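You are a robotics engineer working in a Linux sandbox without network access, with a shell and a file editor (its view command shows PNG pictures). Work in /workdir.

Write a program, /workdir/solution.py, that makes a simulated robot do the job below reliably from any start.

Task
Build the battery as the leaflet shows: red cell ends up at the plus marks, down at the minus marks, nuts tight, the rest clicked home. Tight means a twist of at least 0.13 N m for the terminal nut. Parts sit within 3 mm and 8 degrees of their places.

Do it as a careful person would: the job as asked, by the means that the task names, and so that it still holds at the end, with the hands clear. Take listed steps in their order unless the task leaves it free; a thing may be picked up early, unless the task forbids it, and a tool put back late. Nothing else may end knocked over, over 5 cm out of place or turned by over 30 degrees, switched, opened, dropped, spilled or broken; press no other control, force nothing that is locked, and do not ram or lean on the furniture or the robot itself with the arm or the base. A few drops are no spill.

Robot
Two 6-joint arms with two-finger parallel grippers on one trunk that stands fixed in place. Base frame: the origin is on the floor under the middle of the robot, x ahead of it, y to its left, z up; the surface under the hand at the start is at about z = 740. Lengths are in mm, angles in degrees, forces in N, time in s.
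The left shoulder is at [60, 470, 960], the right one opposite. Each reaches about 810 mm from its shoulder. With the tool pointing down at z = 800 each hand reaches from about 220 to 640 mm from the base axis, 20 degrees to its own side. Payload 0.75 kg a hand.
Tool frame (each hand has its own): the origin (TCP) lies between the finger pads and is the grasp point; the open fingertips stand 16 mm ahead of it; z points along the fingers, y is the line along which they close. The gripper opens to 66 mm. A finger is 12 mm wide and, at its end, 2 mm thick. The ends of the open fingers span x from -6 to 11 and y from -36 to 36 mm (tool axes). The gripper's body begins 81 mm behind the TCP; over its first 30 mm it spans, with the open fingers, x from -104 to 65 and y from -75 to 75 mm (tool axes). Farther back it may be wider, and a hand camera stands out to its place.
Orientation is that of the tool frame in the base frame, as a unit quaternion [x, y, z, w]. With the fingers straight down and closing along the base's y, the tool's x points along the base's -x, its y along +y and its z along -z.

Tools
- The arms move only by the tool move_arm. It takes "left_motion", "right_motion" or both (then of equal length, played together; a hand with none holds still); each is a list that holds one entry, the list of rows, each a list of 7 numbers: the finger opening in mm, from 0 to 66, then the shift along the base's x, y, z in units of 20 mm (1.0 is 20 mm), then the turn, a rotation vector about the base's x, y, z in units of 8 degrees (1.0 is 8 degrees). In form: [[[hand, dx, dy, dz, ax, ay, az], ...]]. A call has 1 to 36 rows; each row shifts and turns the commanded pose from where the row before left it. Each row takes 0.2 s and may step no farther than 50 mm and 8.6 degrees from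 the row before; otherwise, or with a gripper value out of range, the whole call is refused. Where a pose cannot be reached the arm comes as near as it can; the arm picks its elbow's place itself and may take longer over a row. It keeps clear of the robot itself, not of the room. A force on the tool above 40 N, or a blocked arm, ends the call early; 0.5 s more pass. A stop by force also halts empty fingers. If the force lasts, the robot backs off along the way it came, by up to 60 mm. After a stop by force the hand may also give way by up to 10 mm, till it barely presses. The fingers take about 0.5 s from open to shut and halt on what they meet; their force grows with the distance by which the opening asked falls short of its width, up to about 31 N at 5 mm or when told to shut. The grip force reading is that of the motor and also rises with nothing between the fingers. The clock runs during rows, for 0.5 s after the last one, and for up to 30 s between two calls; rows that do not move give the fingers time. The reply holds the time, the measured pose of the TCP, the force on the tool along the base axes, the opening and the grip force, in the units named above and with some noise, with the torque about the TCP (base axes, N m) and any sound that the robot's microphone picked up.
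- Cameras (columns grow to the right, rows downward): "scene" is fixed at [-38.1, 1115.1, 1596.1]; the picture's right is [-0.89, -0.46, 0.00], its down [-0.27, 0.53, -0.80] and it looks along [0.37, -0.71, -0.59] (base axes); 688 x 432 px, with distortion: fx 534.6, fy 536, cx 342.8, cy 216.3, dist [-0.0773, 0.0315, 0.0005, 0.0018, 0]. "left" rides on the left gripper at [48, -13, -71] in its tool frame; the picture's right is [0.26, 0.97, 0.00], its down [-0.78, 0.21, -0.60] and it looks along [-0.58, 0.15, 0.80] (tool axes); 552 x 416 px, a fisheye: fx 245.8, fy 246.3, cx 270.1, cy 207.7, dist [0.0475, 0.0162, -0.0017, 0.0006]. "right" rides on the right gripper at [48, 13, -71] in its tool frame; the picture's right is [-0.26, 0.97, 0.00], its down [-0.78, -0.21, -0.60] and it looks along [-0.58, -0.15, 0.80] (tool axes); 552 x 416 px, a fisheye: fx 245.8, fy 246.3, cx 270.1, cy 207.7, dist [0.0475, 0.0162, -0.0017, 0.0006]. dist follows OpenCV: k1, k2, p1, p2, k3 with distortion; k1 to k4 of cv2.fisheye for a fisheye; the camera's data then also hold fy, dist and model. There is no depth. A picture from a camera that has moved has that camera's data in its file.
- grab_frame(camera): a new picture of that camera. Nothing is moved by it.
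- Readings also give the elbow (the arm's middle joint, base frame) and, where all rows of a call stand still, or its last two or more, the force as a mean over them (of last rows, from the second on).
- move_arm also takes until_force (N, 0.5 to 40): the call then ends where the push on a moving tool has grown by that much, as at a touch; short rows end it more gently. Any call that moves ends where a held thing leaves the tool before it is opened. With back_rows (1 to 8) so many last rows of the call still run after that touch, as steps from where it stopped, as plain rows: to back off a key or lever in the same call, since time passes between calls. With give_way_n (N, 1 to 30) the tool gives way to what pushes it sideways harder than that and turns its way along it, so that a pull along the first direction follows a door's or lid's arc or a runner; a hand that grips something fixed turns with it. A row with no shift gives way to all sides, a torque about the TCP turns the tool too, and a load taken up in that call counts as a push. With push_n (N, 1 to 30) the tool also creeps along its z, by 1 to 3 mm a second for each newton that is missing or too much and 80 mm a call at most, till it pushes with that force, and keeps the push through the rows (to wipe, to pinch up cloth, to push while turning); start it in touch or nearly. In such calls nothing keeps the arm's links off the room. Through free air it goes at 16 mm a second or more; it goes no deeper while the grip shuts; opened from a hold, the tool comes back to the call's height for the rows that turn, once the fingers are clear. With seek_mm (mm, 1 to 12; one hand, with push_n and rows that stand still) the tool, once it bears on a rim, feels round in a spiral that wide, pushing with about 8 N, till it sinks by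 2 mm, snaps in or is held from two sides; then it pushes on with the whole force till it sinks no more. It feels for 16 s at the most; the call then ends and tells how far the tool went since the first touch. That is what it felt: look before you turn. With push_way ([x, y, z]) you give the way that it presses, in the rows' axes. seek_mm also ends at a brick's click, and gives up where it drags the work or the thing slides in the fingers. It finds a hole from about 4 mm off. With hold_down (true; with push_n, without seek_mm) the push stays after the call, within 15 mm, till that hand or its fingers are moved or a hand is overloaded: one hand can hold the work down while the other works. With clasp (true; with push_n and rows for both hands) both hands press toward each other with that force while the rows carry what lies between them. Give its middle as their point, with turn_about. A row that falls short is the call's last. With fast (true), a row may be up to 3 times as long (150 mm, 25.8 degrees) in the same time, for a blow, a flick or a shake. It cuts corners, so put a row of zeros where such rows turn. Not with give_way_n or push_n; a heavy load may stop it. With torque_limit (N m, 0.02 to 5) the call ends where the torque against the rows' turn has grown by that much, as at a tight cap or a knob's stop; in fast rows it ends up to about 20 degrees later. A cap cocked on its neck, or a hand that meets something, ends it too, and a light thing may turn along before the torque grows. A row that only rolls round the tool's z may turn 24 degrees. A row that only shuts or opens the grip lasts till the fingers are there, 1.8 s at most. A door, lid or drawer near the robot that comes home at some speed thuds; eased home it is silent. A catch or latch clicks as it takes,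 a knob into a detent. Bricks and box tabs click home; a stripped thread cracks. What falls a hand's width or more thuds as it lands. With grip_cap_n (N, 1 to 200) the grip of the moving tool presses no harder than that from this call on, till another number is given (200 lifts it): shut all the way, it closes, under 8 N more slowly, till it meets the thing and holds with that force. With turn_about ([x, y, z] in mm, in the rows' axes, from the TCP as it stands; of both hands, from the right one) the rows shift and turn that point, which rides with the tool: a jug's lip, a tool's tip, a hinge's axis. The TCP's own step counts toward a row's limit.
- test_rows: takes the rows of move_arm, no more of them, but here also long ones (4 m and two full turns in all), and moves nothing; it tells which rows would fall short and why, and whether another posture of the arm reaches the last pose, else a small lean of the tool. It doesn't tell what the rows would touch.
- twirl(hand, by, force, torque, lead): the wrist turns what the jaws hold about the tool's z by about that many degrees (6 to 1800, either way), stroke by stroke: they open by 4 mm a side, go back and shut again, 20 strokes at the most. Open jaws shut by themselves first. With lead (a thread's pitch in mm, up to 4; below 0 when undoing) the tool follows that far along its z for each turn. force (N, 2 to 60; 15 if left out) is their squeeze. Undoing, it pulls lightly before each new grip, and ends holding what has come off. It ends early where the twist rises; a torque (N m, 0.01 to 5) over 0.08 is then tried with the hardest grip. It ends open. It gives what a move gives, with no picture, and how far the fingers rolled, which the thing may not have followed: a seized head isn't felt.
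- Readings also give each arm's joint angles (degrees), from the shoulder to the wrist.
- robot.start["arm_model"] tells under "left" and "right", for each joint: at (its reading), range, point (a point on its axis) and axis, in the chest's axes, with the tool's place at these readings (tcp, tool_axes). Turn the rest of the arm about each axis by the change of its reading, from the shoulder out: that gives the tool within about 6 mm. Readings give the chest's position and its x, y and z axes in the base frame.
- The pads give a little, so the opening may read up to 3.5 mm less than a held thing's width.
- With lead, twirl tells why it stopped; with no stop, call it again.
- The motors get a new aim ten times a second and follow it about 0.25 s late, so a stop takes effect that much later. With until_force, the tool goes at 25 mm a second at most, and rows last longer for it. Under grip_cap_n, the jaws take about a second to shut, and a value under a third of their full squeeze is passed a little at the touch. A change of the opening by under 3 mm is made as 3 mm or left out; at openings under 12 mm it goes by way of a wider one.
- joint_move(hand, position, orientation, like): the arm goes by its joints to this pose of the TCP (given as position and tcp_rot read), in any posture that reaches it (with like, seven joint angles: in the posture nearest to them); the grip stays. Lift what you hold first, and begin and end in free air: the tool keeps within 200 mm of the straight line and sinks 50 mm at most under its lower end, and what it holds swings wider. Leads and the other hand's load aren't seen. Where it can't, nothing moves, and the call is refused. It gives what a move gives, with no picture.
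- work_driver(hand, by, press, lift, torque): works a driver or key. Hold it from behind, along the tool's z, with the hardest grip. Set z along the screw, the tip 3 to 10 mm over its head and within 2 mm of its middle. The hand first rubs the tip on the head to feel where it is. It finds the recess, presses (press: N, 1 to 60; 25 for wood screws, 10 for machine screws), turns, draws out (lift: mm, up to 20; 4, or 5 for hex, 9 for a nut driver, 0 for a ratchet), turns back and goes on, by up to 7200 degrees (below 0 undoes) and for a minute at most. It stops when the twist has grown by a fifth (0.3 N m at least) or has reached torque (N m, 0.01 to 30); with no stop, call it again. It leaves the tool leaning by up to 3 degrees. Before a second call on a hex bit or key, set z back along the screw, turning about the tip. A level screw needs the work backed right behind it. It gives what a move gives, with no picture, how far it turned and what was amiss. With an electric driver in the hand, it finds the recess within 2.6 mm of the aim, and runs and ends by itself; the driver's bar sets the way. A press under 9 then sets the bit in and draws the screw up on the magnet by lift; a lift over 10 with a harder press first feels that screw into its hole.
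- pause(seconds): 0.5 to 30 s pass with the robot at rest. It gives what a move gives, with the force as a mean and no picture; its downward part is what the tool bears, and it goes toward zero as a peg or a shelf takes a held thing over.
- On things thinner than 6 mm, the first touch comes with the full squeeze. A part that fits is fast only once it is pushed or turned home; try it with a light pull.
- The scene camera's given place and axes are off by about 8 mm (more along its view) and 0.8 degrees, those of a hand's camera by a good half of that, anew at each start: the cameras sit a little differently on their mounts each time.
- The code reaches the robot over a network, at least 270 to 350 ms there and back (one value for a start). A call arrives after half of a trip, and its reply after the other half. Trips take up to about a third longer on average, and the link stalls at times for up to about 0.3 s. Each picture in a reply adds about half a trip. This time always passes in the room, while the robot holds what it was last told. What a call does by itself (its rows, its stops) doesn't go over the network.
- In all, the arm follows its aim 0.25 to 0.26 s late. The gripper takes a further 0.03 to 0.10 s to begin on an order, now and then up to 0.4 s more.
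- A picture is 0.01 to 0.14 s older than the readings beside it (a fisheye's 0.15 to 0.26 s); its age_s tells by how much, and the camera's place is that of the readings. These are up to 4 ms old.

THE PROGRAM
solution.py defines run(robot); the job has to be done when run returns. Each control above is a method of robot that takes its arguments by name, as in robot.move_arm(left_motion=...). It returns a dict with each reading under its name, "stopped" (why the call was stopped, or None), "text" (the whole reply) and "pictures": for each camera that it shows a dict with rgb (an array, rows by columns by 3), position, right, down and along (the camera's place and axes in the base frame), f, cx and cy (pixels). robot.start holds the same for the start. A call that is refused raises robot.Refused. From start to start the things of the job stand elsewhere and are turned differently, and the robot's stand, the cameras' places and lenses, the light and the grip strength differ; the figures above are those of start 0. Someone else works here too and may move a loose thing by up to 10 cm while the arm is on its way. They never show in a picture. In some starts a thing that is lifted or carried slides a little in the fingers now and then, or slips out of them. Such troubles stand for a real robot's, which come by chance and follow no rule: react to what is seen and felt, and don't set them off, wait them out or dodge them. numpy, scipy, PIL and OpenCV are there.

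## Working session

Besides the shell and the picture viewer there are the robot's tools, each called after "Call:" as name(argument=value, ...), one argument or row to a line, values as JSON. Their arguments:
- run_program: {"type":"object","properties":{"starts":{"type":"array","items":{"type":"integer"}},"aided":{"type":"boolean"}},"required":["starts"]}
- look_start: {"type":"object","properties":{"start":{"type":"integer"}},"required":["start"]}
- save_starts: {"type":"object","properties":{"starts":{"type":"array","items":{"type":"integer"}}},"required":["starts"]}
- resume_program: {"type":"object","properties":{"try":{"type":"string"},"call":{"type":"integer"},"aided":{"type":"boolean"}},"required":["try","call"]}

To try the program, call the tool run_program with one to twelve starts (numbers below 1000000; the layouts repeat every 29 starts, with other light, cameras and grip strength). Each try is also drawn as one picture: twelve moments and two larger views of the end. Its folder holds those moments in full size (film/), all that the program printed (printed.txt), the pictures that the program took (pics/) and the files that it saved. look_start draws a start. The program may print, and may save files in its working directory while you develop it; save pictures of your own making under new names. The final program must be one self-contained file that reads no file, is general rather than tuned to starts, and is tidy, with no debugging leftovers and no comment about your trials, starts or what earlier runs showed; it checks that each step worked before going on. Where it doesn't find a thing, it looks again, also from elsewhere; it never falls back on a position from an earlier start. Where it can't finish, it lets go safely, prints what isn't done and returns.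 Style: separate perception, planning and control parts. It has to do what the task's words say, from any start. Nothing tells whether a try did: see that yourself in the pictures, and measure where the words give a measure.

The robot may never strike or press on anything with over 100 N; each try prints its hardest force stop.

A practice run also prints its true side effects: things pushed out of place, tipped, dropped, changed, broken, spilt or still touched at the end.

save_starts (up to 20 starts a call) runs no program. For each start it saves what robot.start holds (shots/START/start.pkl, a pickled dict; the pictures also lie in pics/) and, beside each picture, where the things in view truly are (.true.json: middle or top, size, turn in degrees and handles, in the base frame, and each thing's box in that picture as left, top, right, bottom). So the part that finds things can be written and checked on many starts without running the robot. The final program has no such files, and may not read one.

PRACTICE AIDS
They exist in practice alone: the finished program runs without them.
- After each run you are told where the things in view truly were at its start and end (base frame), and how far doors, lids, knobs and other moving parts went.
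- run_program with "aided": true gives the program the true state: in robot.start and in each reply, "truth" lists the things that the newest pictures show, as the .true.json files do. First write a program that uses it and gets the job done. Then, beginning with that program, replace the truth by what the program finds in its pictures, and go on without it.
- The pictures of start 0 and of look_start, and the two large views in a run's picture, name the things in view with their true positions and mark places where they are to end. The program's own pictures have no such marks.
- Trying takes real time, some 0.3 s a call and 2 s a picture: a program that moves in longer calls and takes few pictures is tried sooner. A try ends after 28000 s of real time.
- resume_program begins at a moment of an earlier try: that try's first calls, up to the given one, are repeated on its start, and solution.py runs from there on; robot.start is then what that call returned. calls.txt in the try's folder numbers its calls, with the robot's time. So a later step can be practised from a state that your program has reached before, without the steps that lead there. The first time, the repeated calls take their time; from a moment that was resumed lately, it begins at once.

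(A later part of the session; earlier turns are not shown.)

```bash
cd /workdir && cat src/77_screwing.py src/80_job.py dev/tr.py
```

```text
# ======================================================================================
# CONTROL 4: screwing a nut down
# ======================================================================================

NUT_START, NUT_LEAD, STROKE, MOST_STROKES = 5.0, 0.8, 140.0, 16
NUT_OPENING = 38.0
TIGHT_READING = 0.3  # N m, of which about 0.1 are the wrist's own friction


class Screwing:
    """Turns the nut that a hand has set on its stud, stroke by stroke, until it is tight."""

    def __init__(self, hands, seat, arm, housing):
        self.hands, self.scene, self.seat, self.arm, self.housing = hands, hands.scene, seat, arm, housing
        self.point = np.array([*arm.load.pose[:2, 3], TIP[2]]) if arm.load else TIP
        self.upright = turn_onto(self.arm.tool[:3, 2], -EZ) @ self.arm.tool[:3, :3] @ turn(-EZ * self.arm.joints[5])
        self.turned = 0.0

    def tool_at(self, roll):
        rot = self.upright @ turn(EZ * roll)
        return pose(carry(self.housing, [*self.seat.pose[:2, 3], STUD_TOP]) - rot @ self.point, rot)

    def pressed_at(self, roll):
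        """Joint angles with the hand rolled on, a hair lower than it is."""
        tool = self.tool_at(roll)
        tool[2, 3] = self.arm.tool[2, 3] - 0.5
        return joints_for(self.arm.side, tool, self.arm.joints)

    def path_to(self, roll):
        q, path = self.arm.joints, []
        for between in np.linspace(q[5], roll, int(abs(roll - q[5]) / 8.3) + 2)[1:]:
            q = joints_for(self.arm.side, self.tool_at(between), q)
            path.append(q)
        return path

    def stroke(self, push):
        """Turns the nut; tells whether it began to resist."""
        before = self.arm.joints[5]
        free = self.arm.follow(self.path_to(STROKE), False, 0, -push * EZ, self.point, torque_limit=0.12)
        self.turned += self.arm.joints[5] - before
        return not free

    def tighten(self, push):
        """Turns on by small steps, pressing the housing onto the table; returns the highest twist read."""
        arm, twists = self.arm, [0.0]
        arm.bear(push, self.point, 2)
        while max(twists) < TIGHT_READING and len(twists) < 14 and sum(twist > 0.2 for twist in twists) < 6:
            arm.follow([self.pressed_at(arm.joints[5] + 5)], False, 3, -push * EZ, self.point)
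            twists.append(arm.moment[2] if arm.width > 15 else 0.0)
            trace("twist", arm.joints[5], arm.width, 100 * arm.moment[2], arm.force, carry(arm.tool, self.point)[2] - TABLE)
        arm.bear(0, self.point, 2)
        return max(twists)

    def regrip(self):
        """Opens, turns back, finds the nut and the housing again and shuts."""
        arm = self.arm
        self.hands.let_go(arm, NUT_OPENING)
        if arm.adrift:
            arm.sync()
        self.point = np.array([2.5, 0, TIP[2]])
        self.hands.move(arm, self.path_to(-STROKE))
        view = arm.look()
        nut = shifted(self.seat.pose, max(NUT_START - self.turned / 360 * NUT_LEAD, 0) * EZ)
        shape = functools.partial(self.scene.assembly_shape, also=[(NUT, nut)])
        stud = carry(self.housing, self.seat.pose[:3, 3])
        for swings in ([0], range(-45, 6, 3)):
            frames = [turned_about(self.housing, turn(EZ * swing), stud) for swing in swings]
            start = scan(view, shape, frames, grid(2, 6 * EX, 6 * EY))[1]
            fit = fit_pose([(view, shape)], start, [3, 3, 1, 0.4, 0.4, 2], reaches=(6, 3, 2))
            trace_fit("regrip", HOUSING, fit, view, None, offset_of(fit.pose, self.housing))
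            if fit.good(0.5, 25):
                self.housing = fit.pose
                break
        arm.settle(self.tool_at(-STROKE), 1.0, self.point, 0 * EZ)
        if not 15 < arm.grip(0) < 22:
            raise Trouble("the nut is not on its stud")

    def screw(self):
        push = 9
        if not self.arm.load:
            self.regrip()
        for _ in range(MOST_STROKES):
            resists = self.stroke(4 if self.arm.load else 0)
            trace("stroke", resists, self.turned, carry(self.arm.tool, self.point) - carry(self.tool_at(0), self.point), self.arm.force, 100 * self.arm.moment[2])
            self.regrip()
            if resists:
                if self.tighten(push) > (TIGHT_READING if push < 12 else TIGHT_READING - 0.05):
                    return
                push = 14
                self.regrip()
        raise Trouble("the nut does not get tight")

    def run(self):
        try:
            self.screw()
        finally:
            self.hands.let_go(self.arm, NUT_OPENING)
            self.scene.calibration.put_housing(self.housing, 4)


# ======================================================================================
# CONTROL 5: the job, step by step
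# ======================================================================================

MOVE_COST = 2.0
MOST_TRIES = 7


class Job:
    def __init__(self, robot):
        self.hands = Hands(robot)
        self.scene, self.arms = self.hands.scene, self.hands.arms
        self.surveys = 0
        self.set_in, self.fastened = False, False

    def build(self):
        self.insist(self.get_ready)
        self.insist(self.place_housing)
        checkpoint("placed")
        for seat in SEATS:
            self.set_in, self.fastened = False, False
            self.insist(self.complete, seat)
            self.scene.fitted.append(seat)
            checkpoint(seat.name)

    def insist(self, step, *arguments):
        """Tries a step until it works, each time with the hands up and a true picture of the table."""
        for _ in range(MOST_TRIES):
            try:
                for arm in self.arms.values():
                    self.hands.check_load(arm)
                    self.hands.rise(arm)
                    if arm.load:
                        self.hands.feel_load(arm, arm.look())
                if self.surveys and not self.hands.table_known:
                    self.survey()
                return step(*arguments)
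            except (Trouble, ValueError) as trouble:
                print(f"Once more: {trouble}.")
                trace_trouble(trouble)
        raise Trouble("a step failed again and again")

    def stand_back(self):
        """Puts down what the hands hold and takes them clear."""
        for arm in sorted(self.arms.values(), key=lambda arm: arm.parked):
            for last_try in (False, False, True):
                with contextlib.suppress(Trouble, ValueError):
                    self.hands.rise(arm)
                    if arm.load and not last_try:
                        self.set_aside(arm)
                    self.hands.park(arm)

    # ---- finding things

    def get_ready(self):
        for arm in (self.arms["right"], self.arms["left"]):
            self.hands.park(arm)
            if not any(arm.find_camera() for _ in range(3)):
                print(f"The {arm.side} fingers do not show clearly; the camera's given place is used.")
        self.survey()
        self.calibrate(3)
        checkpoint("ready")

    def survey(self):
        """Maps the table anew, each time from other angles, and makes sure of the housing."""
        hands, twist = self.hands, (0, 70, -70)[self.surveys % 3]
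        self.surveys += 1
        self.scene.table, self.scene.laid = Table(), []
        for arm in self.arms.values():
            hands.survey(arm, twist)
        if not hands.housing_known or not hands.calibrate(hands.nearest_arm(self.scene.housing[:3, 3]), 2):
            self.find_housing()
        hands.table_known = True

    def calibrate(self, count):
        for arm in sorted(self.arms.values(), key=lambda arm: arm.parked):
            self.hands.calibrate(arm, count)

    def find_housing(self):
        hands = self.hands
        for _, spot in self.scene.table.candidates(HOUSING)[:4]:
            arm = hands.nearest_arm(spot)
            view = hands.look_at(arm, spot, distance=220)
            fit = find_part(view, HOUSING, spot, 45)
            trace_fit("look", HOUSING, fit, view)
            if fit.good(0.5, 60):
                self.scene.calibration.put_housing(fit.pose)
                hands.learn_from(arm, fit)
                hands.housing_known = True
                return
        raise Trouble("the housing was not found")

    def spots_of(self, kind):
        """The places where parts of a kind seem to lie loose, with their votes."""
        housing = footprint(self.scene.housing, 5)
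        return [(votes, at) for votes, at in self.scene.table.candidates(kind) if housing.distance(at[None])[0] > 0]

    def loose_parts(self):
        """The likeliest places of the parts that are still to be fitted."""
        parts = []
        for kind in LOOSE_KINDS:
            wanted = sum(seat.kind is kind for seat in SEATS if seat not in self.scene.fitted)
            parts += [(kind, at) for votes, at in self.spots_of(kind)[:wanted + 1] if votes > 1.5]
        return parts

    # ---- step 1: the housing goes where both arms can work on it

    def place_housing(self):
        hands, scene = self.hands, self.scene
        for arm in self.arms.values():
            if arm.load and arm.load.kind is HOUSING:
                scene.calibration.put_housing(self.set_aside(arm), 5)
                scene.laid.pop()
            elif arm.load:
                self.set_aside(arm)
        hands.housing_known = True
        loose = self.loose_parts()
        sides = {kind: "left" if at[1] > 0 else "right" for kind, at in reversed(loose) if kind is not CELL}
        room = Room(scene.table, scene.laid_solids(), scene.assembly_solids())
        plan = FloorPlan(room, [(at, kind.radius + 22) for kind, at in loose if kind is not BOARD])
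        sites = building_sites(plan, loose, sides)
        trace("here", reach_cost(scene.housing, sides), "sites", len(sites), [(round(c, 1), f[:2, 3], round(heading(f[:3, 0])), [k.name for k, _ in w]) for c, f, w in sites[:3]])
        if sites and sites[0][0] + MOVE_COST < reach_cost(scene.housing, sides):
            _, site, in_way = sites[0]
            for kind, at in in_way:
                self.clear_away(kind, at, site)
            self.move_housing(site)

    def move_housing(self, site):
        hands, scene = self.hands, self.scene
        room = Room(scene.table, scene.laid_solids(), scene.assembly_solids(), hands.failed)
        stance = plan_pick(HOUSING, scene.housing, room, lambda side, hold: best_stance(side, hold, [site], room, (11,)).cost)
        trace("stance", stance.cost, stance.side, stance.tool)
        if stance.cost == math.inf:
            scene.calibration.put_housing(hands.pull(HOUSING, scene.housing, room))
            hands.table_known = False
            raise Trouble("the housing had to be pulled nearer")
        arm, hands.housing_known = self.arms[stance.side], False
        hands.take(HOUSING, Fit(scene.housing, VIEW_SPREAD), stance)
        scene.calibration.put_housing(hands.put_down(arm, site @ inverse(arm.load.pose)), 5)
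        hands.housing_known = True
        self.calibrate(2)

    def clear_away(self, kind, spot, site):
        arm = self.pick(kind, spot, lambda side, hold: put_down_cost(kind, hold))
        if arm:
            self.set_aside(arm, avoid=[footprint(site, 30)])

    # ---- getting a part into the right hand

    def pick(self, kind, spot, onward):
        """Takes the part that lies at a spot; returns the arm that has it, or None."""
        hands = self.hands
        for _ in range(4):
            fit = hands.locate(kind, spot)
            if fit is None:
                self.scene.table.forget(kind, spot, 0)
                return None
            frame = levelled(kind, fit)
            hands.forget(kind, frame, blobs=False)
            room = hands.room(placed(kind.solids, frame))
            stance = plan_pick(kind, frame, room, onward)
            trace("pick", stance.cost, stance.side, stance.opening, stance.tool[:3, 2] if stance.side else "")
            if stance.cost < math.inf:
                hands.take(kind, fit, stance)
                return self.arms[stance.side]
            if not kind.is_long:
                return None
            spot = carry(hands.pull(kind, frame, room), kind.middle)
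        return None

    def set_aside(self, arm, next_holds=(), avoid=()):
        """Puts the load on a free spot."""
        kind, room = arm.load.kind, self.hands.room()
        plan = FloorPlan(room, avoid=[footprint(self.scene.housing, 25), *avoid])
        stance = plan_put_down(arm.side, kind, arm.hold, room, plan, next_holds)
        trace("aside", stance.cost, stance.tool)
        if stance.cost == math.inf:
            raise Trouble(f"there is no room to put the {kind.name} down")
        self.scene.laid.append((kind, self.hands.put_down(arm, stance.tool)))
        return self.scene.laid[-1][1]

    def fetch(self, kind, ways):
        spots = [carry(frame, kind.middle) for other, frame in reversed(self.scene.laid) if other is kind]
        for spot in spots + [at for _, at in self.spots_of(kind)[:6]]:
            arm = self.pick(kind, spot, ways.cost)
            if arm:
                return arm
        self.hands.table_known = False
        raise Trouble(f"no {kind.name} was found")

    def bring(self, seat):
        """Gets a part into a hand that can fit it; returns that hand's stance at the seat."""
        for _ in range(5):
            ways = Ways(seat, self.scene.housing, self.hands.room())
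            arm = next((arm for arm in self.arms.values() if arm.load), None) or self.fetch(seat.kind, ways)
            direct = ways.direct(arm.side, arm.hold)
            if direct.cost < PASS_COST:
                return direct
            passing = ways.passing(arm.side, arm.hold)
            aside = PUT_DOWN_COST + put_down_cost(seat.kind, arm.hold)
            trace("ways", direct.cost, passing.cost, aside)
            if direct.cost < min(passing.cost, aside):
                return direct
            if passing.cost < aside:
                self.hands.pass_over(arm, passing)
            else:
                self.set_aside(arm, ways.next_holds(arm.side))
        raise Trouble(f"the {seat.name} cannot be brought to its seat")

    # ---- the other steps: a part goes into its seat

    def complete(self, seat):
        """Fits a part, or goes on where the last try ended, and checks that it sits right."""
        arm = self.fit(seat) if not self.set_in else self.hands.nearest_arm(carry(self.scene.housing, seat.pose[:3, 3]))
        height = self.hands.inspect(arm, seat)
        if height is None and not self.fastened:
            self.set_in, self.hands.table_known = False, False
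            raise Trouble(f"the {seat.name} is not in its seat")
        if seat.kind is NUT and not self.fastened:
            self.screw_again(seat)
        elif not self.fastened and (seat.clicks or height > SEATED):
            self.press(seat, height)

    def fit(self, seat):
        """Brings a part, sets it in and, while it is still in the hand, fastens it."""
        fitting, rig = Fitting(self.hands, seat, self.bring(seat)), self.hands.rig
        fitting.approach()
        clicks = rig.clicks
        fitting.insert()
        self.set_in = True
        if seat.kind is NUT:
            Screwing(self.hands, seat, fitting.arm, fitting.housing).run()
            self.fastened = True
        else:
            try:
                if seat.clicks and rig.clicks == clicks:
                    fitting.push()
            finally:
                self.fastened = seat.clicks and rig.clicks > clicks
                fitting.let_go()
        self.hands.rise(fitting.arm)
        return fitting.arm

    def screw_again(self, seat):
        hands = self.hands
        stance = cheapest(ends[0] for ends in Ways(seat, self.scene.housing, hands.room()).ends.values())
        if stance.cost == math.inf:
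            raise Trouble("the nut is out of reach")
        arm = self.arms[stance.side]
        hands.travel(arm, shifted(stance.tool, HOVER * EZ), NUT_OPENING)
        housing = hands.see_housing(arm, arm.look())
        Screwing(hands, seat, arm, self.scene.housing if housing is None else housing).run()
        self.fastened = True
        hands.rise(arm)

    def press(self, seat, height):
        """Presses a part home with the shut fingertips."""
        clicks = self.hands.rig.clicks
        arm = self.hands.press(seat, height, PUSHES[1:] + (35,) if seat.clicks else PUSHES[:1])
        self.fastened = self.hands.rig.clicks > clicks
        if not self.fastened:
            height = self.hands.inspect(arm, seat)
            if height is None or height > (1.0 if seat.clicks else SEATED):
                raise Trouble(f"the {seat.name} does not go home")


def run(robot):
    job = Job(robot)
    try:
        job.build()
    except Trouble as trouble:
        print(f"Giving up: {trouble}.")
    job.stand_back()
    left = [seat.name for seat in SEATS if seat not in job.scene.fitted]
    print("Not done: " + ", ".join(left) + "." if left else "The battery is built.")
"""development logging around the real program"""
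from lib import *
import lib, copyreg, os, traceback
def extra(o):
    return [l for l in o['text'].split('\n') if not l.startswith(('left_','right_','chest','t:','left joints','right joints'))]
class Spy:
    def __init__(s,robot,n=0):
        s.r=robot; s.start=robot.start; s.Refused=robot.Refused; s.n=n; s.truth=robot.start.get('truth'); s.t=0
    def watch(s,truth):
        last=s.__dict__.setdefault('last',{}); job=G.get('job')
        if not job: return
        tips=[a.tool[:3,3] for a in job.arms.values()]
        for t in truth:
            c=np.array(t['centre']); old=last.setdefault(t['name'],[])
            if s.n>1 and old and min(norm(c-o) for o in old)>6 and min(norm(c-p) for p in tips)>90 and norm((c-job.scene.housing[:3,3])[:2])>(0 if 'hous' in t['name'] else 90) and s.__dict__.get('seen_'+t['name'],0)>=(8 if t['name']=='battery cell' else 2 if ('nut' in t['name'] or 'disc' in t['name']) else 1):
                print('** #%d moved'%s.n,t['name'],c,t['yaw'],t['tilt'])
            if not old or min(norm(c-o) for o in old)>6: old.append(c); s.__dict__['seen_'+t['name']]=len(old)
    def __getattr__(s,name):
        if name.startswith('__'): raise AttributeError(name)
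        f=getattr(s.r,name)
        def g(**k):
            o=f(**k); s.n+=1
            if o.get('truth'): s.truth=o['truth']; s.watch(o['truth'])
            if name=='grab_frame': s.last_pic=o['pictures']
            else:
                s.t=o.get('t',s.t)
                if extra(o) or o['stopped']: print('   #%d'%s.n,name,o.get('t'),[e[:110] for e in extra(o)] or o['stopped'])
            return o
        return g
G=dict(spy=None,shots=[])
NAMES=dict(housing='battery housing',cell='battery cell',spacer='cell spacer',disc='copper contact disc',nut='terminal nut',cover='battery cover',board='balance board',fuse='blade fuse',cap='socket cap')
def fmt(a):
    if isinstance(a,np.ndarray): return '['+' '.join('%.1f'%x for x in a.ravel())+']'
    if isinstance(a,(float,np.floating)): return '%.1f'%a
    return str(a)
def trace(*a): print('  #%d'%G['spy'].n,*map(fmt,a))
def true_of(kind,frame):
    T=[t for t in G['spy'].truth or [] if NAMES[kind.name] in t['name']]
    if not T: return ''
    m=carry(frame,kind.middle); t=min(T,key=lambda t:norm(m-t['centre']))
    return 'err '+fmt(m-t['centre'])+' tilt %.0f/%s'%(angle_between(frame[:3,2],EZ),t['tilt'])+('' if kind.is_round else ' yaw %.1f'%wrap(heading(frame[:3,0])-t['yaw'],180))
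def trace_fit(tag,kind,fit,view,arm=None,more=''):
    F=fit.pose if arm is None else arm.tool@fit.pose
    trace(tag,kind.name,'s%d'%(len(G['shots'])-1),'sup %.2f'%fit.support,fit.found,carry(F,kind.middle),true_of(kind,F),more)
    G['shots'][-1].setdefault('fits',[]).append((tag,kind.name,F,fit.support))
lib.trace=trace; lib.trace_fit=trace_fit
_look=Arm.look
def look(arm,*a,**k):
    v=_look(arm,*a,**k); r=G['spy']; p=dict(r.last_pic[arm.side]); p['rgb']=cv2.imencode('.jpg',p['rgb'],[1,97,cv2.IMWRITE_JPEG_SAMPLING_FACTOR,cv2.IMWRITE_JPEG_SAMPLING_FACTOR_444])[1]
    G['shots'].append(dict(tag='',side=arm.side,pic=p,tool=arm.tool,mount=arm.mount,mat=arm.mat,width=arm.width,motors=arm.motors,truth=r.truth,n=r.n,
        load=arm.load and (arm.load.kind.name,arm.load.pose),fitted=[SEATS.index(s) for s in G['job'].scene.fitted],H=G['job'].scene.housing)); return v
Arm.look=look
KINDS={k.name:k for k in (HOUSING,)+LOOSE_KINDS}
def _kind(n): return KINDS[n]
def _seat(i): return SEATS[i]
def _none(): return None
copyreg.pickle(Kind,lambda k:(_kind,(k.name,))); copyreg.pickle(Seat,lambda s:(_seat,(SEATS.index(s),))); copyreg.pickle(Spy,lambda s:(_none,()))
def checkpoint(tag=''):
    job=G['job']; rig=job.hands.rig; reply=rig.reply; rig.reply={'text':''}
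    import gzip
    with gzip.open('state_%d.pkl.gz'%G['spy'].n,'wb',1) as f: pickle.dump(job,f)
    rig.reply=reply; print('== checkpoint',G['spy'].n,tag,'t=%.0f'%G['spy'].t,'real %.0f'%(time.time()-G['t0']))
lib.checkpoint=checkpoint
def trace_trouble(t):
    tb=traceback.extract_tb(t.__traceback__); print('!! #%d'%G['spy'].n,type(t).__name__,t,'|',' '.join('%s:%d'%(f.name,f.lineno) for f in tb[1:]))
lib.trace_trouble=trace_trouble
def whole(robot,run=None,n=0):
    job=begin(robot,run,n)
    try:
        try:
            if run is None: job.build()
            else:
                if not job.scene.fitted: job.insist(job.place_housing); checkpoint('placed')
                for seat in SEATS[len(job.scene.fitted):]:
                    job.set_in=job.fastened=False; job.insist(job.complete,seat); job.scene.fitted.append(seat); checkpoint(seat.name)
        except Trouble as t: print('!! giving up',t)
        job.stand_back(); print('RESULT',len(job.scene.fitted),'clicks',job.hands.rig.clicks,'cpu %.0f'%time.process_time())
    except Exception: traceback.print_exc(file=sys.stdout); print('RESULT crash')
    finally: finish()
def load_state(run,n):
    import gzip
    return pickle.load(gzip.open(_g.glob(f'/workdir/runs/{run}*/state_{n}.pkl.gz')[0]))
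import glob as _g
def begin(robot,run=None,n=0):
    sys.stdout=open('log.txt','w',buffering=1); G['spy']=spy=Spy(robot,n); G['t0']=time.time()
    if run is None: job=Job(spy)
    else:
        job=load_state(run,n); job.hands.rig.robot=spy
    G['job']=job; return job
def finish():
    pickle.dump(G.get('moves'),open('moves.pkl','wb')); pickle.dump(G['shots'],open('shots.pkl','wb')); print('calls',G['spy'].n,'t',G['spy'].t,'real %.0f'%(time.time()-G['t0']))
def state(*names):
    G['spy'].grab_frame(camera='scene')
    for t in G['spy'].truth:
        if any(n in t['name'] for n in names): print('   truth',t['name'],t['centre'],t['yaw'],t['tilt'],t['foot_top_z'])
def overlay(run,pick,cols=4,scale=2.5,size=90):
    S=shots(run,pick); ims=[]
    for i,s in zip(pick,S):
        v=s['view']; sets=[]; c=v.size/2; sc=Scene(); sc.fitted=[SEATS[k] for k in s['fitted']]
        for tag,name,F,sup in s.get('fits',[]):
            k=KINDS[name]; shape=sc.assembly_shape if name=='housing' else k.shape
            others=placed(KINDS[s['load'][0]].solids,s['tool']@s['load'][1]) if s['load'] and name=='housing' else ()
            e=visible_edges(v,shape,F,others); sets.append((v.project(carry(F,e.points)),(255,0,255) if name!='housing' else (0,0,255)))
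            if name!='housing' or len(sets)==1: c=v.project(carry(F,k.middle))
        c=np.clip(c,size,np.maximum(v.size-size,size))
        ims.append(label(draw(v,sets,scale,(c[0]-size,c[1]-size,c[0]+size,c[1]+size)),'%d %s'%(i,[(f[0],f[1],round(f[3],2)) for f in s.get('fits',[])])))
    sheet(ims,cols)
_follow=Arm.follow
def follow(arm,path,free=True,*a,**k):
    q0=arm.joints; m0=arm.motors; c0=joints_for(arm.side,arm.aim,m0); d=_follow(arm,path,free,*a,**k)
    G.setdefault('moves',[]).append(dict(side=arm.side,free=free,done=d,n=G['spy'].n,before=m0,c0=c0,path=np.array(path[-6:])-arm.offsets,cmd=joints_for(arm.side,arm.aim,arm.motors),after=arm.motors,bias=arm.bias,strain=arm.strain,load=arm.load and arm.load.kind.name,F=arm.force))
    if G.get('verbose'):
        T=forward(arm.side,path[-1]); s,w=gap(T,arm.tool)
        trace('     mv',arm.side[0],'free' if free else 'cont',len(path),'by',gap(forward(arm.side,q0),T)[0],'res',s,w,'dq',(arm.joints-path[-1])*10,'F',arm.force,'span %.0f'%norm(wrist_of(arm.side,T)))
    return d
Arm.follow=follow
```

```bash
cd /workdir/dev && cat lib.py ed.py log.sh sup.py held.py && python -c "import tr; print('ok')" && df -h /workdir | tail -1 && du -sh /workdir/runs && free -m
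```

```text
"""all of src/ in one namespace, for development"""
import glob as _g, pickle, json, time, sys
for _f in sorted(_g.glob('/workdir/src/*.py')):
    exec(compile(open(_f).read(),_f,'exec'))
np.set_printoptions(precision=2,suppress=True,linewidth=170)
def read_pose(o,h): return pose(o[h+'_position'],Rotation.from_quat(o[h+'_tcp_rot']).as_matrix())
def pic_pose(p):
    u,_,v=np.linalg.svd(np.column_stack([p['right'],p['down'],p['along']])); return pose(p['position'],u@v)
def draw(view,sets,scale=2,crop=None,gamma=.8):
    im=(255*np.clip(view.rgb/255,0,1)**gamma).astype(np.uint8)
    im=cv2.resize(im,None,fx=scale,fy=scale,interpolation=cv2.INTER_CUBIC)
    for uv,col in sets:
        for u in uv:
            if np.isfinite(u).all() and abs(u).max()<5000: cv2.circle(im,tuple(int(round(x)) for x in ((u+.5)*scale-.5)*8),9,col,-1,cv2.LINE_AA,3)
    if crop is not None:
        x0,y0,x1,y1=[int(c*scale) for c in crop]; im=im[max(y0,0):y1,max(x0,0):x1]
    return im
def sheet(ims,cols=2,out='/workdir/tmp/a.png'):
    h=max(i.shape[0] for i in ims); w=max(i.shape[1] for i in ims)
    W=np.zeros((h*((len(ims)+cols-1)//cols),w*min(cols,len(ims)),3),np.uint8)
    for k,i in enumerate(ims): W[k//cols*h:k//cols*h+i.shape[0],k%cols*w:k%cols*w+i.shape[1]]=i
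    cv2.imwrite(out,W[...,::-1])
PAL=[(220,0,0),(0,150,0),(0,0,230),(200,140,0),(170,0,200),(0,160,170),(90,90,90)]
def plot(series,w=320,h=300,title='',bold=None):
    """series: list of (x,y)"""
    im=np.full((h,w,3),255,np.uint8)
    X=np.concatenate([s[0] for s in series]); Y=np.concatenate([s[1] for s in series])
    x0,x1,y0,y1=np.nanmin(X),np.nanmax(X)+1e-6,np.nanmin(Y),np.nanmax(Y)+1e-6
    f=lambda x,y:(int(35+(x-x0)/(x1-x0)*(w-45)),int(h-20-(y-y0)/(y1-y0)*(h-40)))
    def ticks(a,b):
        st=min([s for s in (.1,.2,.5,1,2,5,10,20,50,100,200,500) if (b-a)/s<8] or [1000]); return np.arange(np.ceil(a/st)*st,b,st)
    for t in ticks(x0,x1): cv2.line(im,f(t,y0),f(t,y1),(220,220,220)); cv2.putText(im,'%g'%round(t,2),(f(t,y0)[0]-8,h-5),0,.38,(0,0,0))
    for t in ticks(y0,y1): cv2.line(im,f(x0,t),f(x1,t),(220,220,220)); cv2.putText(im,'%g'%round(t,2),(2,f(x0,t)[1]+4),0,.38,(0,0,0))
    for k,(x,y) in enumerate(series):
        P=[f(a,b) for a,b in zip(x,y) if np.isfinite(a+b)]
        cv2.polylines(im,[np.array(P)],False,PAL[k%7],2 if k==bold else 1,cv2.LINE_AA)
        for p in P: cv2.circle(im,p,2 if k==bold else 1,PAL[k%7],-1)
    cv2.putText(im,title,(40,12),0,.45,(0,0,0)); return im
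def shots(run,pick=None):
    S=pickle.load(open(sorted(_g.glob(f'/workdir/runs/{run}*/shots.pkl'))[0],'rb'))
    if pick is not None: S=[S[i] for i in pick]
    for s in S:
        if s['pic']['rgb'].ndim<3: s['pic']['rgb']=cv2.imdecode(s['pic']['rgb'],1)
        s['view']=View(s['pic'],s['tool']@s['mount'],s['mat'] if s['mat'] is not None else MAT_COLOUR,placed(finger_solids(s['width']),s['tool']),s['side'],s['motors'])
    return S
def label(im,t):
    im=im.copy(); cv2.putText(im,str(t),(4,14),0,.5,(255,0,255),1,cv2.LINE_AA); return im
def gallery(run,pick,cols=3,scale=1.1,crop=None):
    S=shots(run); I=[i for i,s in enumerate(S) if (i in pick if not isinstance(pick,str) else any(p in s['tag'] for p in pick.split('|')))]
    sheet([label(draw(S[i]['view'],[],scale,crop,1),'%d %s'%(i,S[i]['tag'])) for i in I],cols)
def sub(f,a,b,n=1):
    import glob
    f=glob.glob('/workdir/src/'+f+'*')[0] if not f.startswith('/') else f
    s=open(f).read(); assert s.count(a)>=1,(f,a); assert n!=1 or s.count(a)==1,('many',f,a); open(f,'w').write(s.replace(a,b))
def fn(f,name,new):
    """replace a function or method (by its def line) with new text"""
    import glob,re
    f=glob.glob('/workdir/src/'+f+'*')[0]; L=open(f).read().split('\n')
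    i=[k for k,l in enumerate(L) if re.match(r'\s*(def|class) %s\b'%name,l)]; assert len(i)==1,(name,i); i=i[0]
    ind=len(L[i])-len(L[i].lstrip()); j=i+1
    while j<len(L) and (not L[j].strip() or len(L[j])-len(L[j].lstrip())>ind): j+=1
    while not L[j-1].strip(): j-=1
    open(f,'w').write('\n'.join(L[:i]+new.strip('\n').split('\n')+L[j:]))
#!/bin/bash
# log.sh RUN [grep -v pattern]
cat /workdir/runs/$1*/log.txt | cut -c1-${W:-175} | grep -v "^  File\|^     *[~^a-z]\|^Traceback${2:+\|$2}"
"""support statistics by tag and kind from logs"""
import sys,glob,re,collections,numpy as np
D=collections.defaultdict(list)
for r in sys.argv[1:]:
  for f in sorted(glob.glob(f'/workdir/runs/{r}*/log.txt')):
    for l in open(f):
        m=re.match(r'\s+#(\d+) (\w+) (\w+) s(\d+) sup ([\d.]+) (\d+) \[(.*?)\](?: err \[(.*?)\] tilt (\d+)/(\d+))?',l)
        if m:
            e=np.array(m[8].split(),float) if m[8] else np.array([99.]*3)
            if m[2] in('look','again') and np.linalg.norm(e)>25: continue
            k=m[3]+('-' if m[3]=='cell' and m[9] and int(m[9])>60 else '')
            D[m[2],k].append((float(m[5]),int(m[6]),f.split('/')[-2].replace('_start',':'),m[4]))
for k,v in sorted(D.items()):
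    v.sort(); s=np.array([x[0] for x in v])
    print('%-8s %-8s n=%3d min %.2f p10 %.2f med %.2f'%(*k,len(v),s[0],np.percentile(s,10),np.median(s)),' '.join('%s/%s=%.2f'%(x[2],x[3],x[0]) for x in v[:3] if x[0]<.6))
"""replay in-hand fits with true and disturbed priors"""
from tr import *
import sys,glob
def all_shots(pats):
    for p in pats:
        for d in sorted(glob.glob(f'/workdir/runs/{p}*/shots.pkl')):
            r=d.split('/')[-2]; S=pickle.load(open(d,'rb'))
            for i,s in enumerate(S): yield r,i,s
def view_of(s):
    p=dict(s['pic']); p['rgb']=cv2.imdecode(p['rgb'],1) if p['rgb'].ndim<3 else p['rgb']
    return View(p,s['tool']@s['mount'],s['mat'] if s['mat'] is not None else MAT_COLOUR,placed(finger_solids(s['width']),s['tool']),s['side'],s['motors'])
def truth_of(s,kind,F):
    T=[t for t in s['truth'] or [] if NAMES[kind.name] in t['name']]
    m=carry(F,kind.middle); return min(T,key=lambda t:norm(m-t['centre']),default=None)
def differ(kind,A,B):
    d=norm(carry(A,kind.corners[[0,-1]].mean(0))-carry(B,kind.corners[[0,-1]].mean(0)))
    ends=np.array([[0,0,kind.corners[:,2].min()],[0,0,kind.corners[:,2].max()]]) if kind.is_round else kind.corners
    return np.linalg.norm(carry(A,ends)-carry(B,ends),axis=1).max()
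def show(v,kind,Fs,t,size=85,scale=1.85):
    c=np.clip(v.project(carry(Fs[0],kind.middle)),size,v.size-size)
    return label(draw(v,[(v.project(carry(F,visible_edges(v,kind.shape,F).points)),col) for F,col in zip(Fs[:2],[(0,0,255),(255,0,255)])],scale,(c[0]-size,c[1]-size,c[0]+size,c[1]+size)),t)
if __name__=='__main__':
    ims=[]
    rng=np.random.default_rng(0); R=collections.defaultdict(list); only=sys.argv[2].split(',') if len(sys.argv)>2 else None
    for r,i,s in all_shots(sys.argv[1].split(',')):
        f=[f for f in s.get('fits',[]) if f[0]=='held']
        if (r=='034_start25' and 130<i<151) or (r=='034_start17' and 116<i<120) or (r=='034_start26' and 154<i<163): continue
        if not f or (only and f[0][1] not in only): continue
        kind=KINDS[f[0][1]]; v=view_of(s); tool=s['tool']; load=Load(kind,s['load'][1],0)
        fit=fit_in_hand(v,tool,load); F=tool@fit.pose; t=truth_of(s,kind,F)
        te=abs(angle_between(F[:3,2],EZ)-t['tilt']) if t else 0
        key=kind.name+('-' if kind is CELL and load.pose[2,2]>0 else '')
        res=[]
        for k in range(2):
            d=rng.uniform(-1,1,3)*[6,6,15]
            p=shifted(turned_about(fit.pose,turn(EY*d[2]*(0.3 if kind.is_long else 1)),TIP),[d[0],0,d[1]])
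            g=fit_in_hand(v,tool,Load(kind,p,0)); res.append((differ(kind,g.pose,fit.pose),g.support))
            if res[-1][0]>2.5 and g.support>.65 and len(ims)<16: ims.append(show(v,kind,[F,tool@g.pose,tool@p],'%s %d %.2f %.2f d%.1f'%(r[9:],i,fit.merit,g.merit,res[-1][0])))
        R[key].append((fit.support,te,res,r[:3]+':'+r[9:]+'/%d'%i,differ(kind,fit.pose,load.pose)))
    for k,L in sorted(R.items()):
        sup=np.array([x[0] for x in L]); res=np.array([y for x in L for y in x[2]])
        print('%-8s n=%3d sup min %.2f p10 %.2f med %.2f | tilt err>3: %s | disturbed: ok %.2f, wrong-with-sup>.7 %.2f, med %.1f'%(k,len(L),sup.min(),np.percentile(sup,10),np.median(sup),
            sum(x[1]>3 for x in L),(res[:,0]<1.5).mean(),((res[:,0]>=2.5)&(res[:,1]>.7)).mean(),np.median(res[:,0])))
        print('    weak',' '.join('%s=%.2f'%(x[3],x[0]) for x in sorted(L)[:5] if x[0]<.7),'| tilt',' '.join('%s=%.0f'%(x[3],x[1]) for x in L if x[1]>3)[:300])
    if ims: sheet(ims,4)
ok
/dev/vda        252G  2.8G   79G   4% /
1.3G	/workdir/runs
               total        used        free      shared  buff/cache   available
Mem:            3984         391        3447          13         375        3593
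Swap:              0           0           0
```

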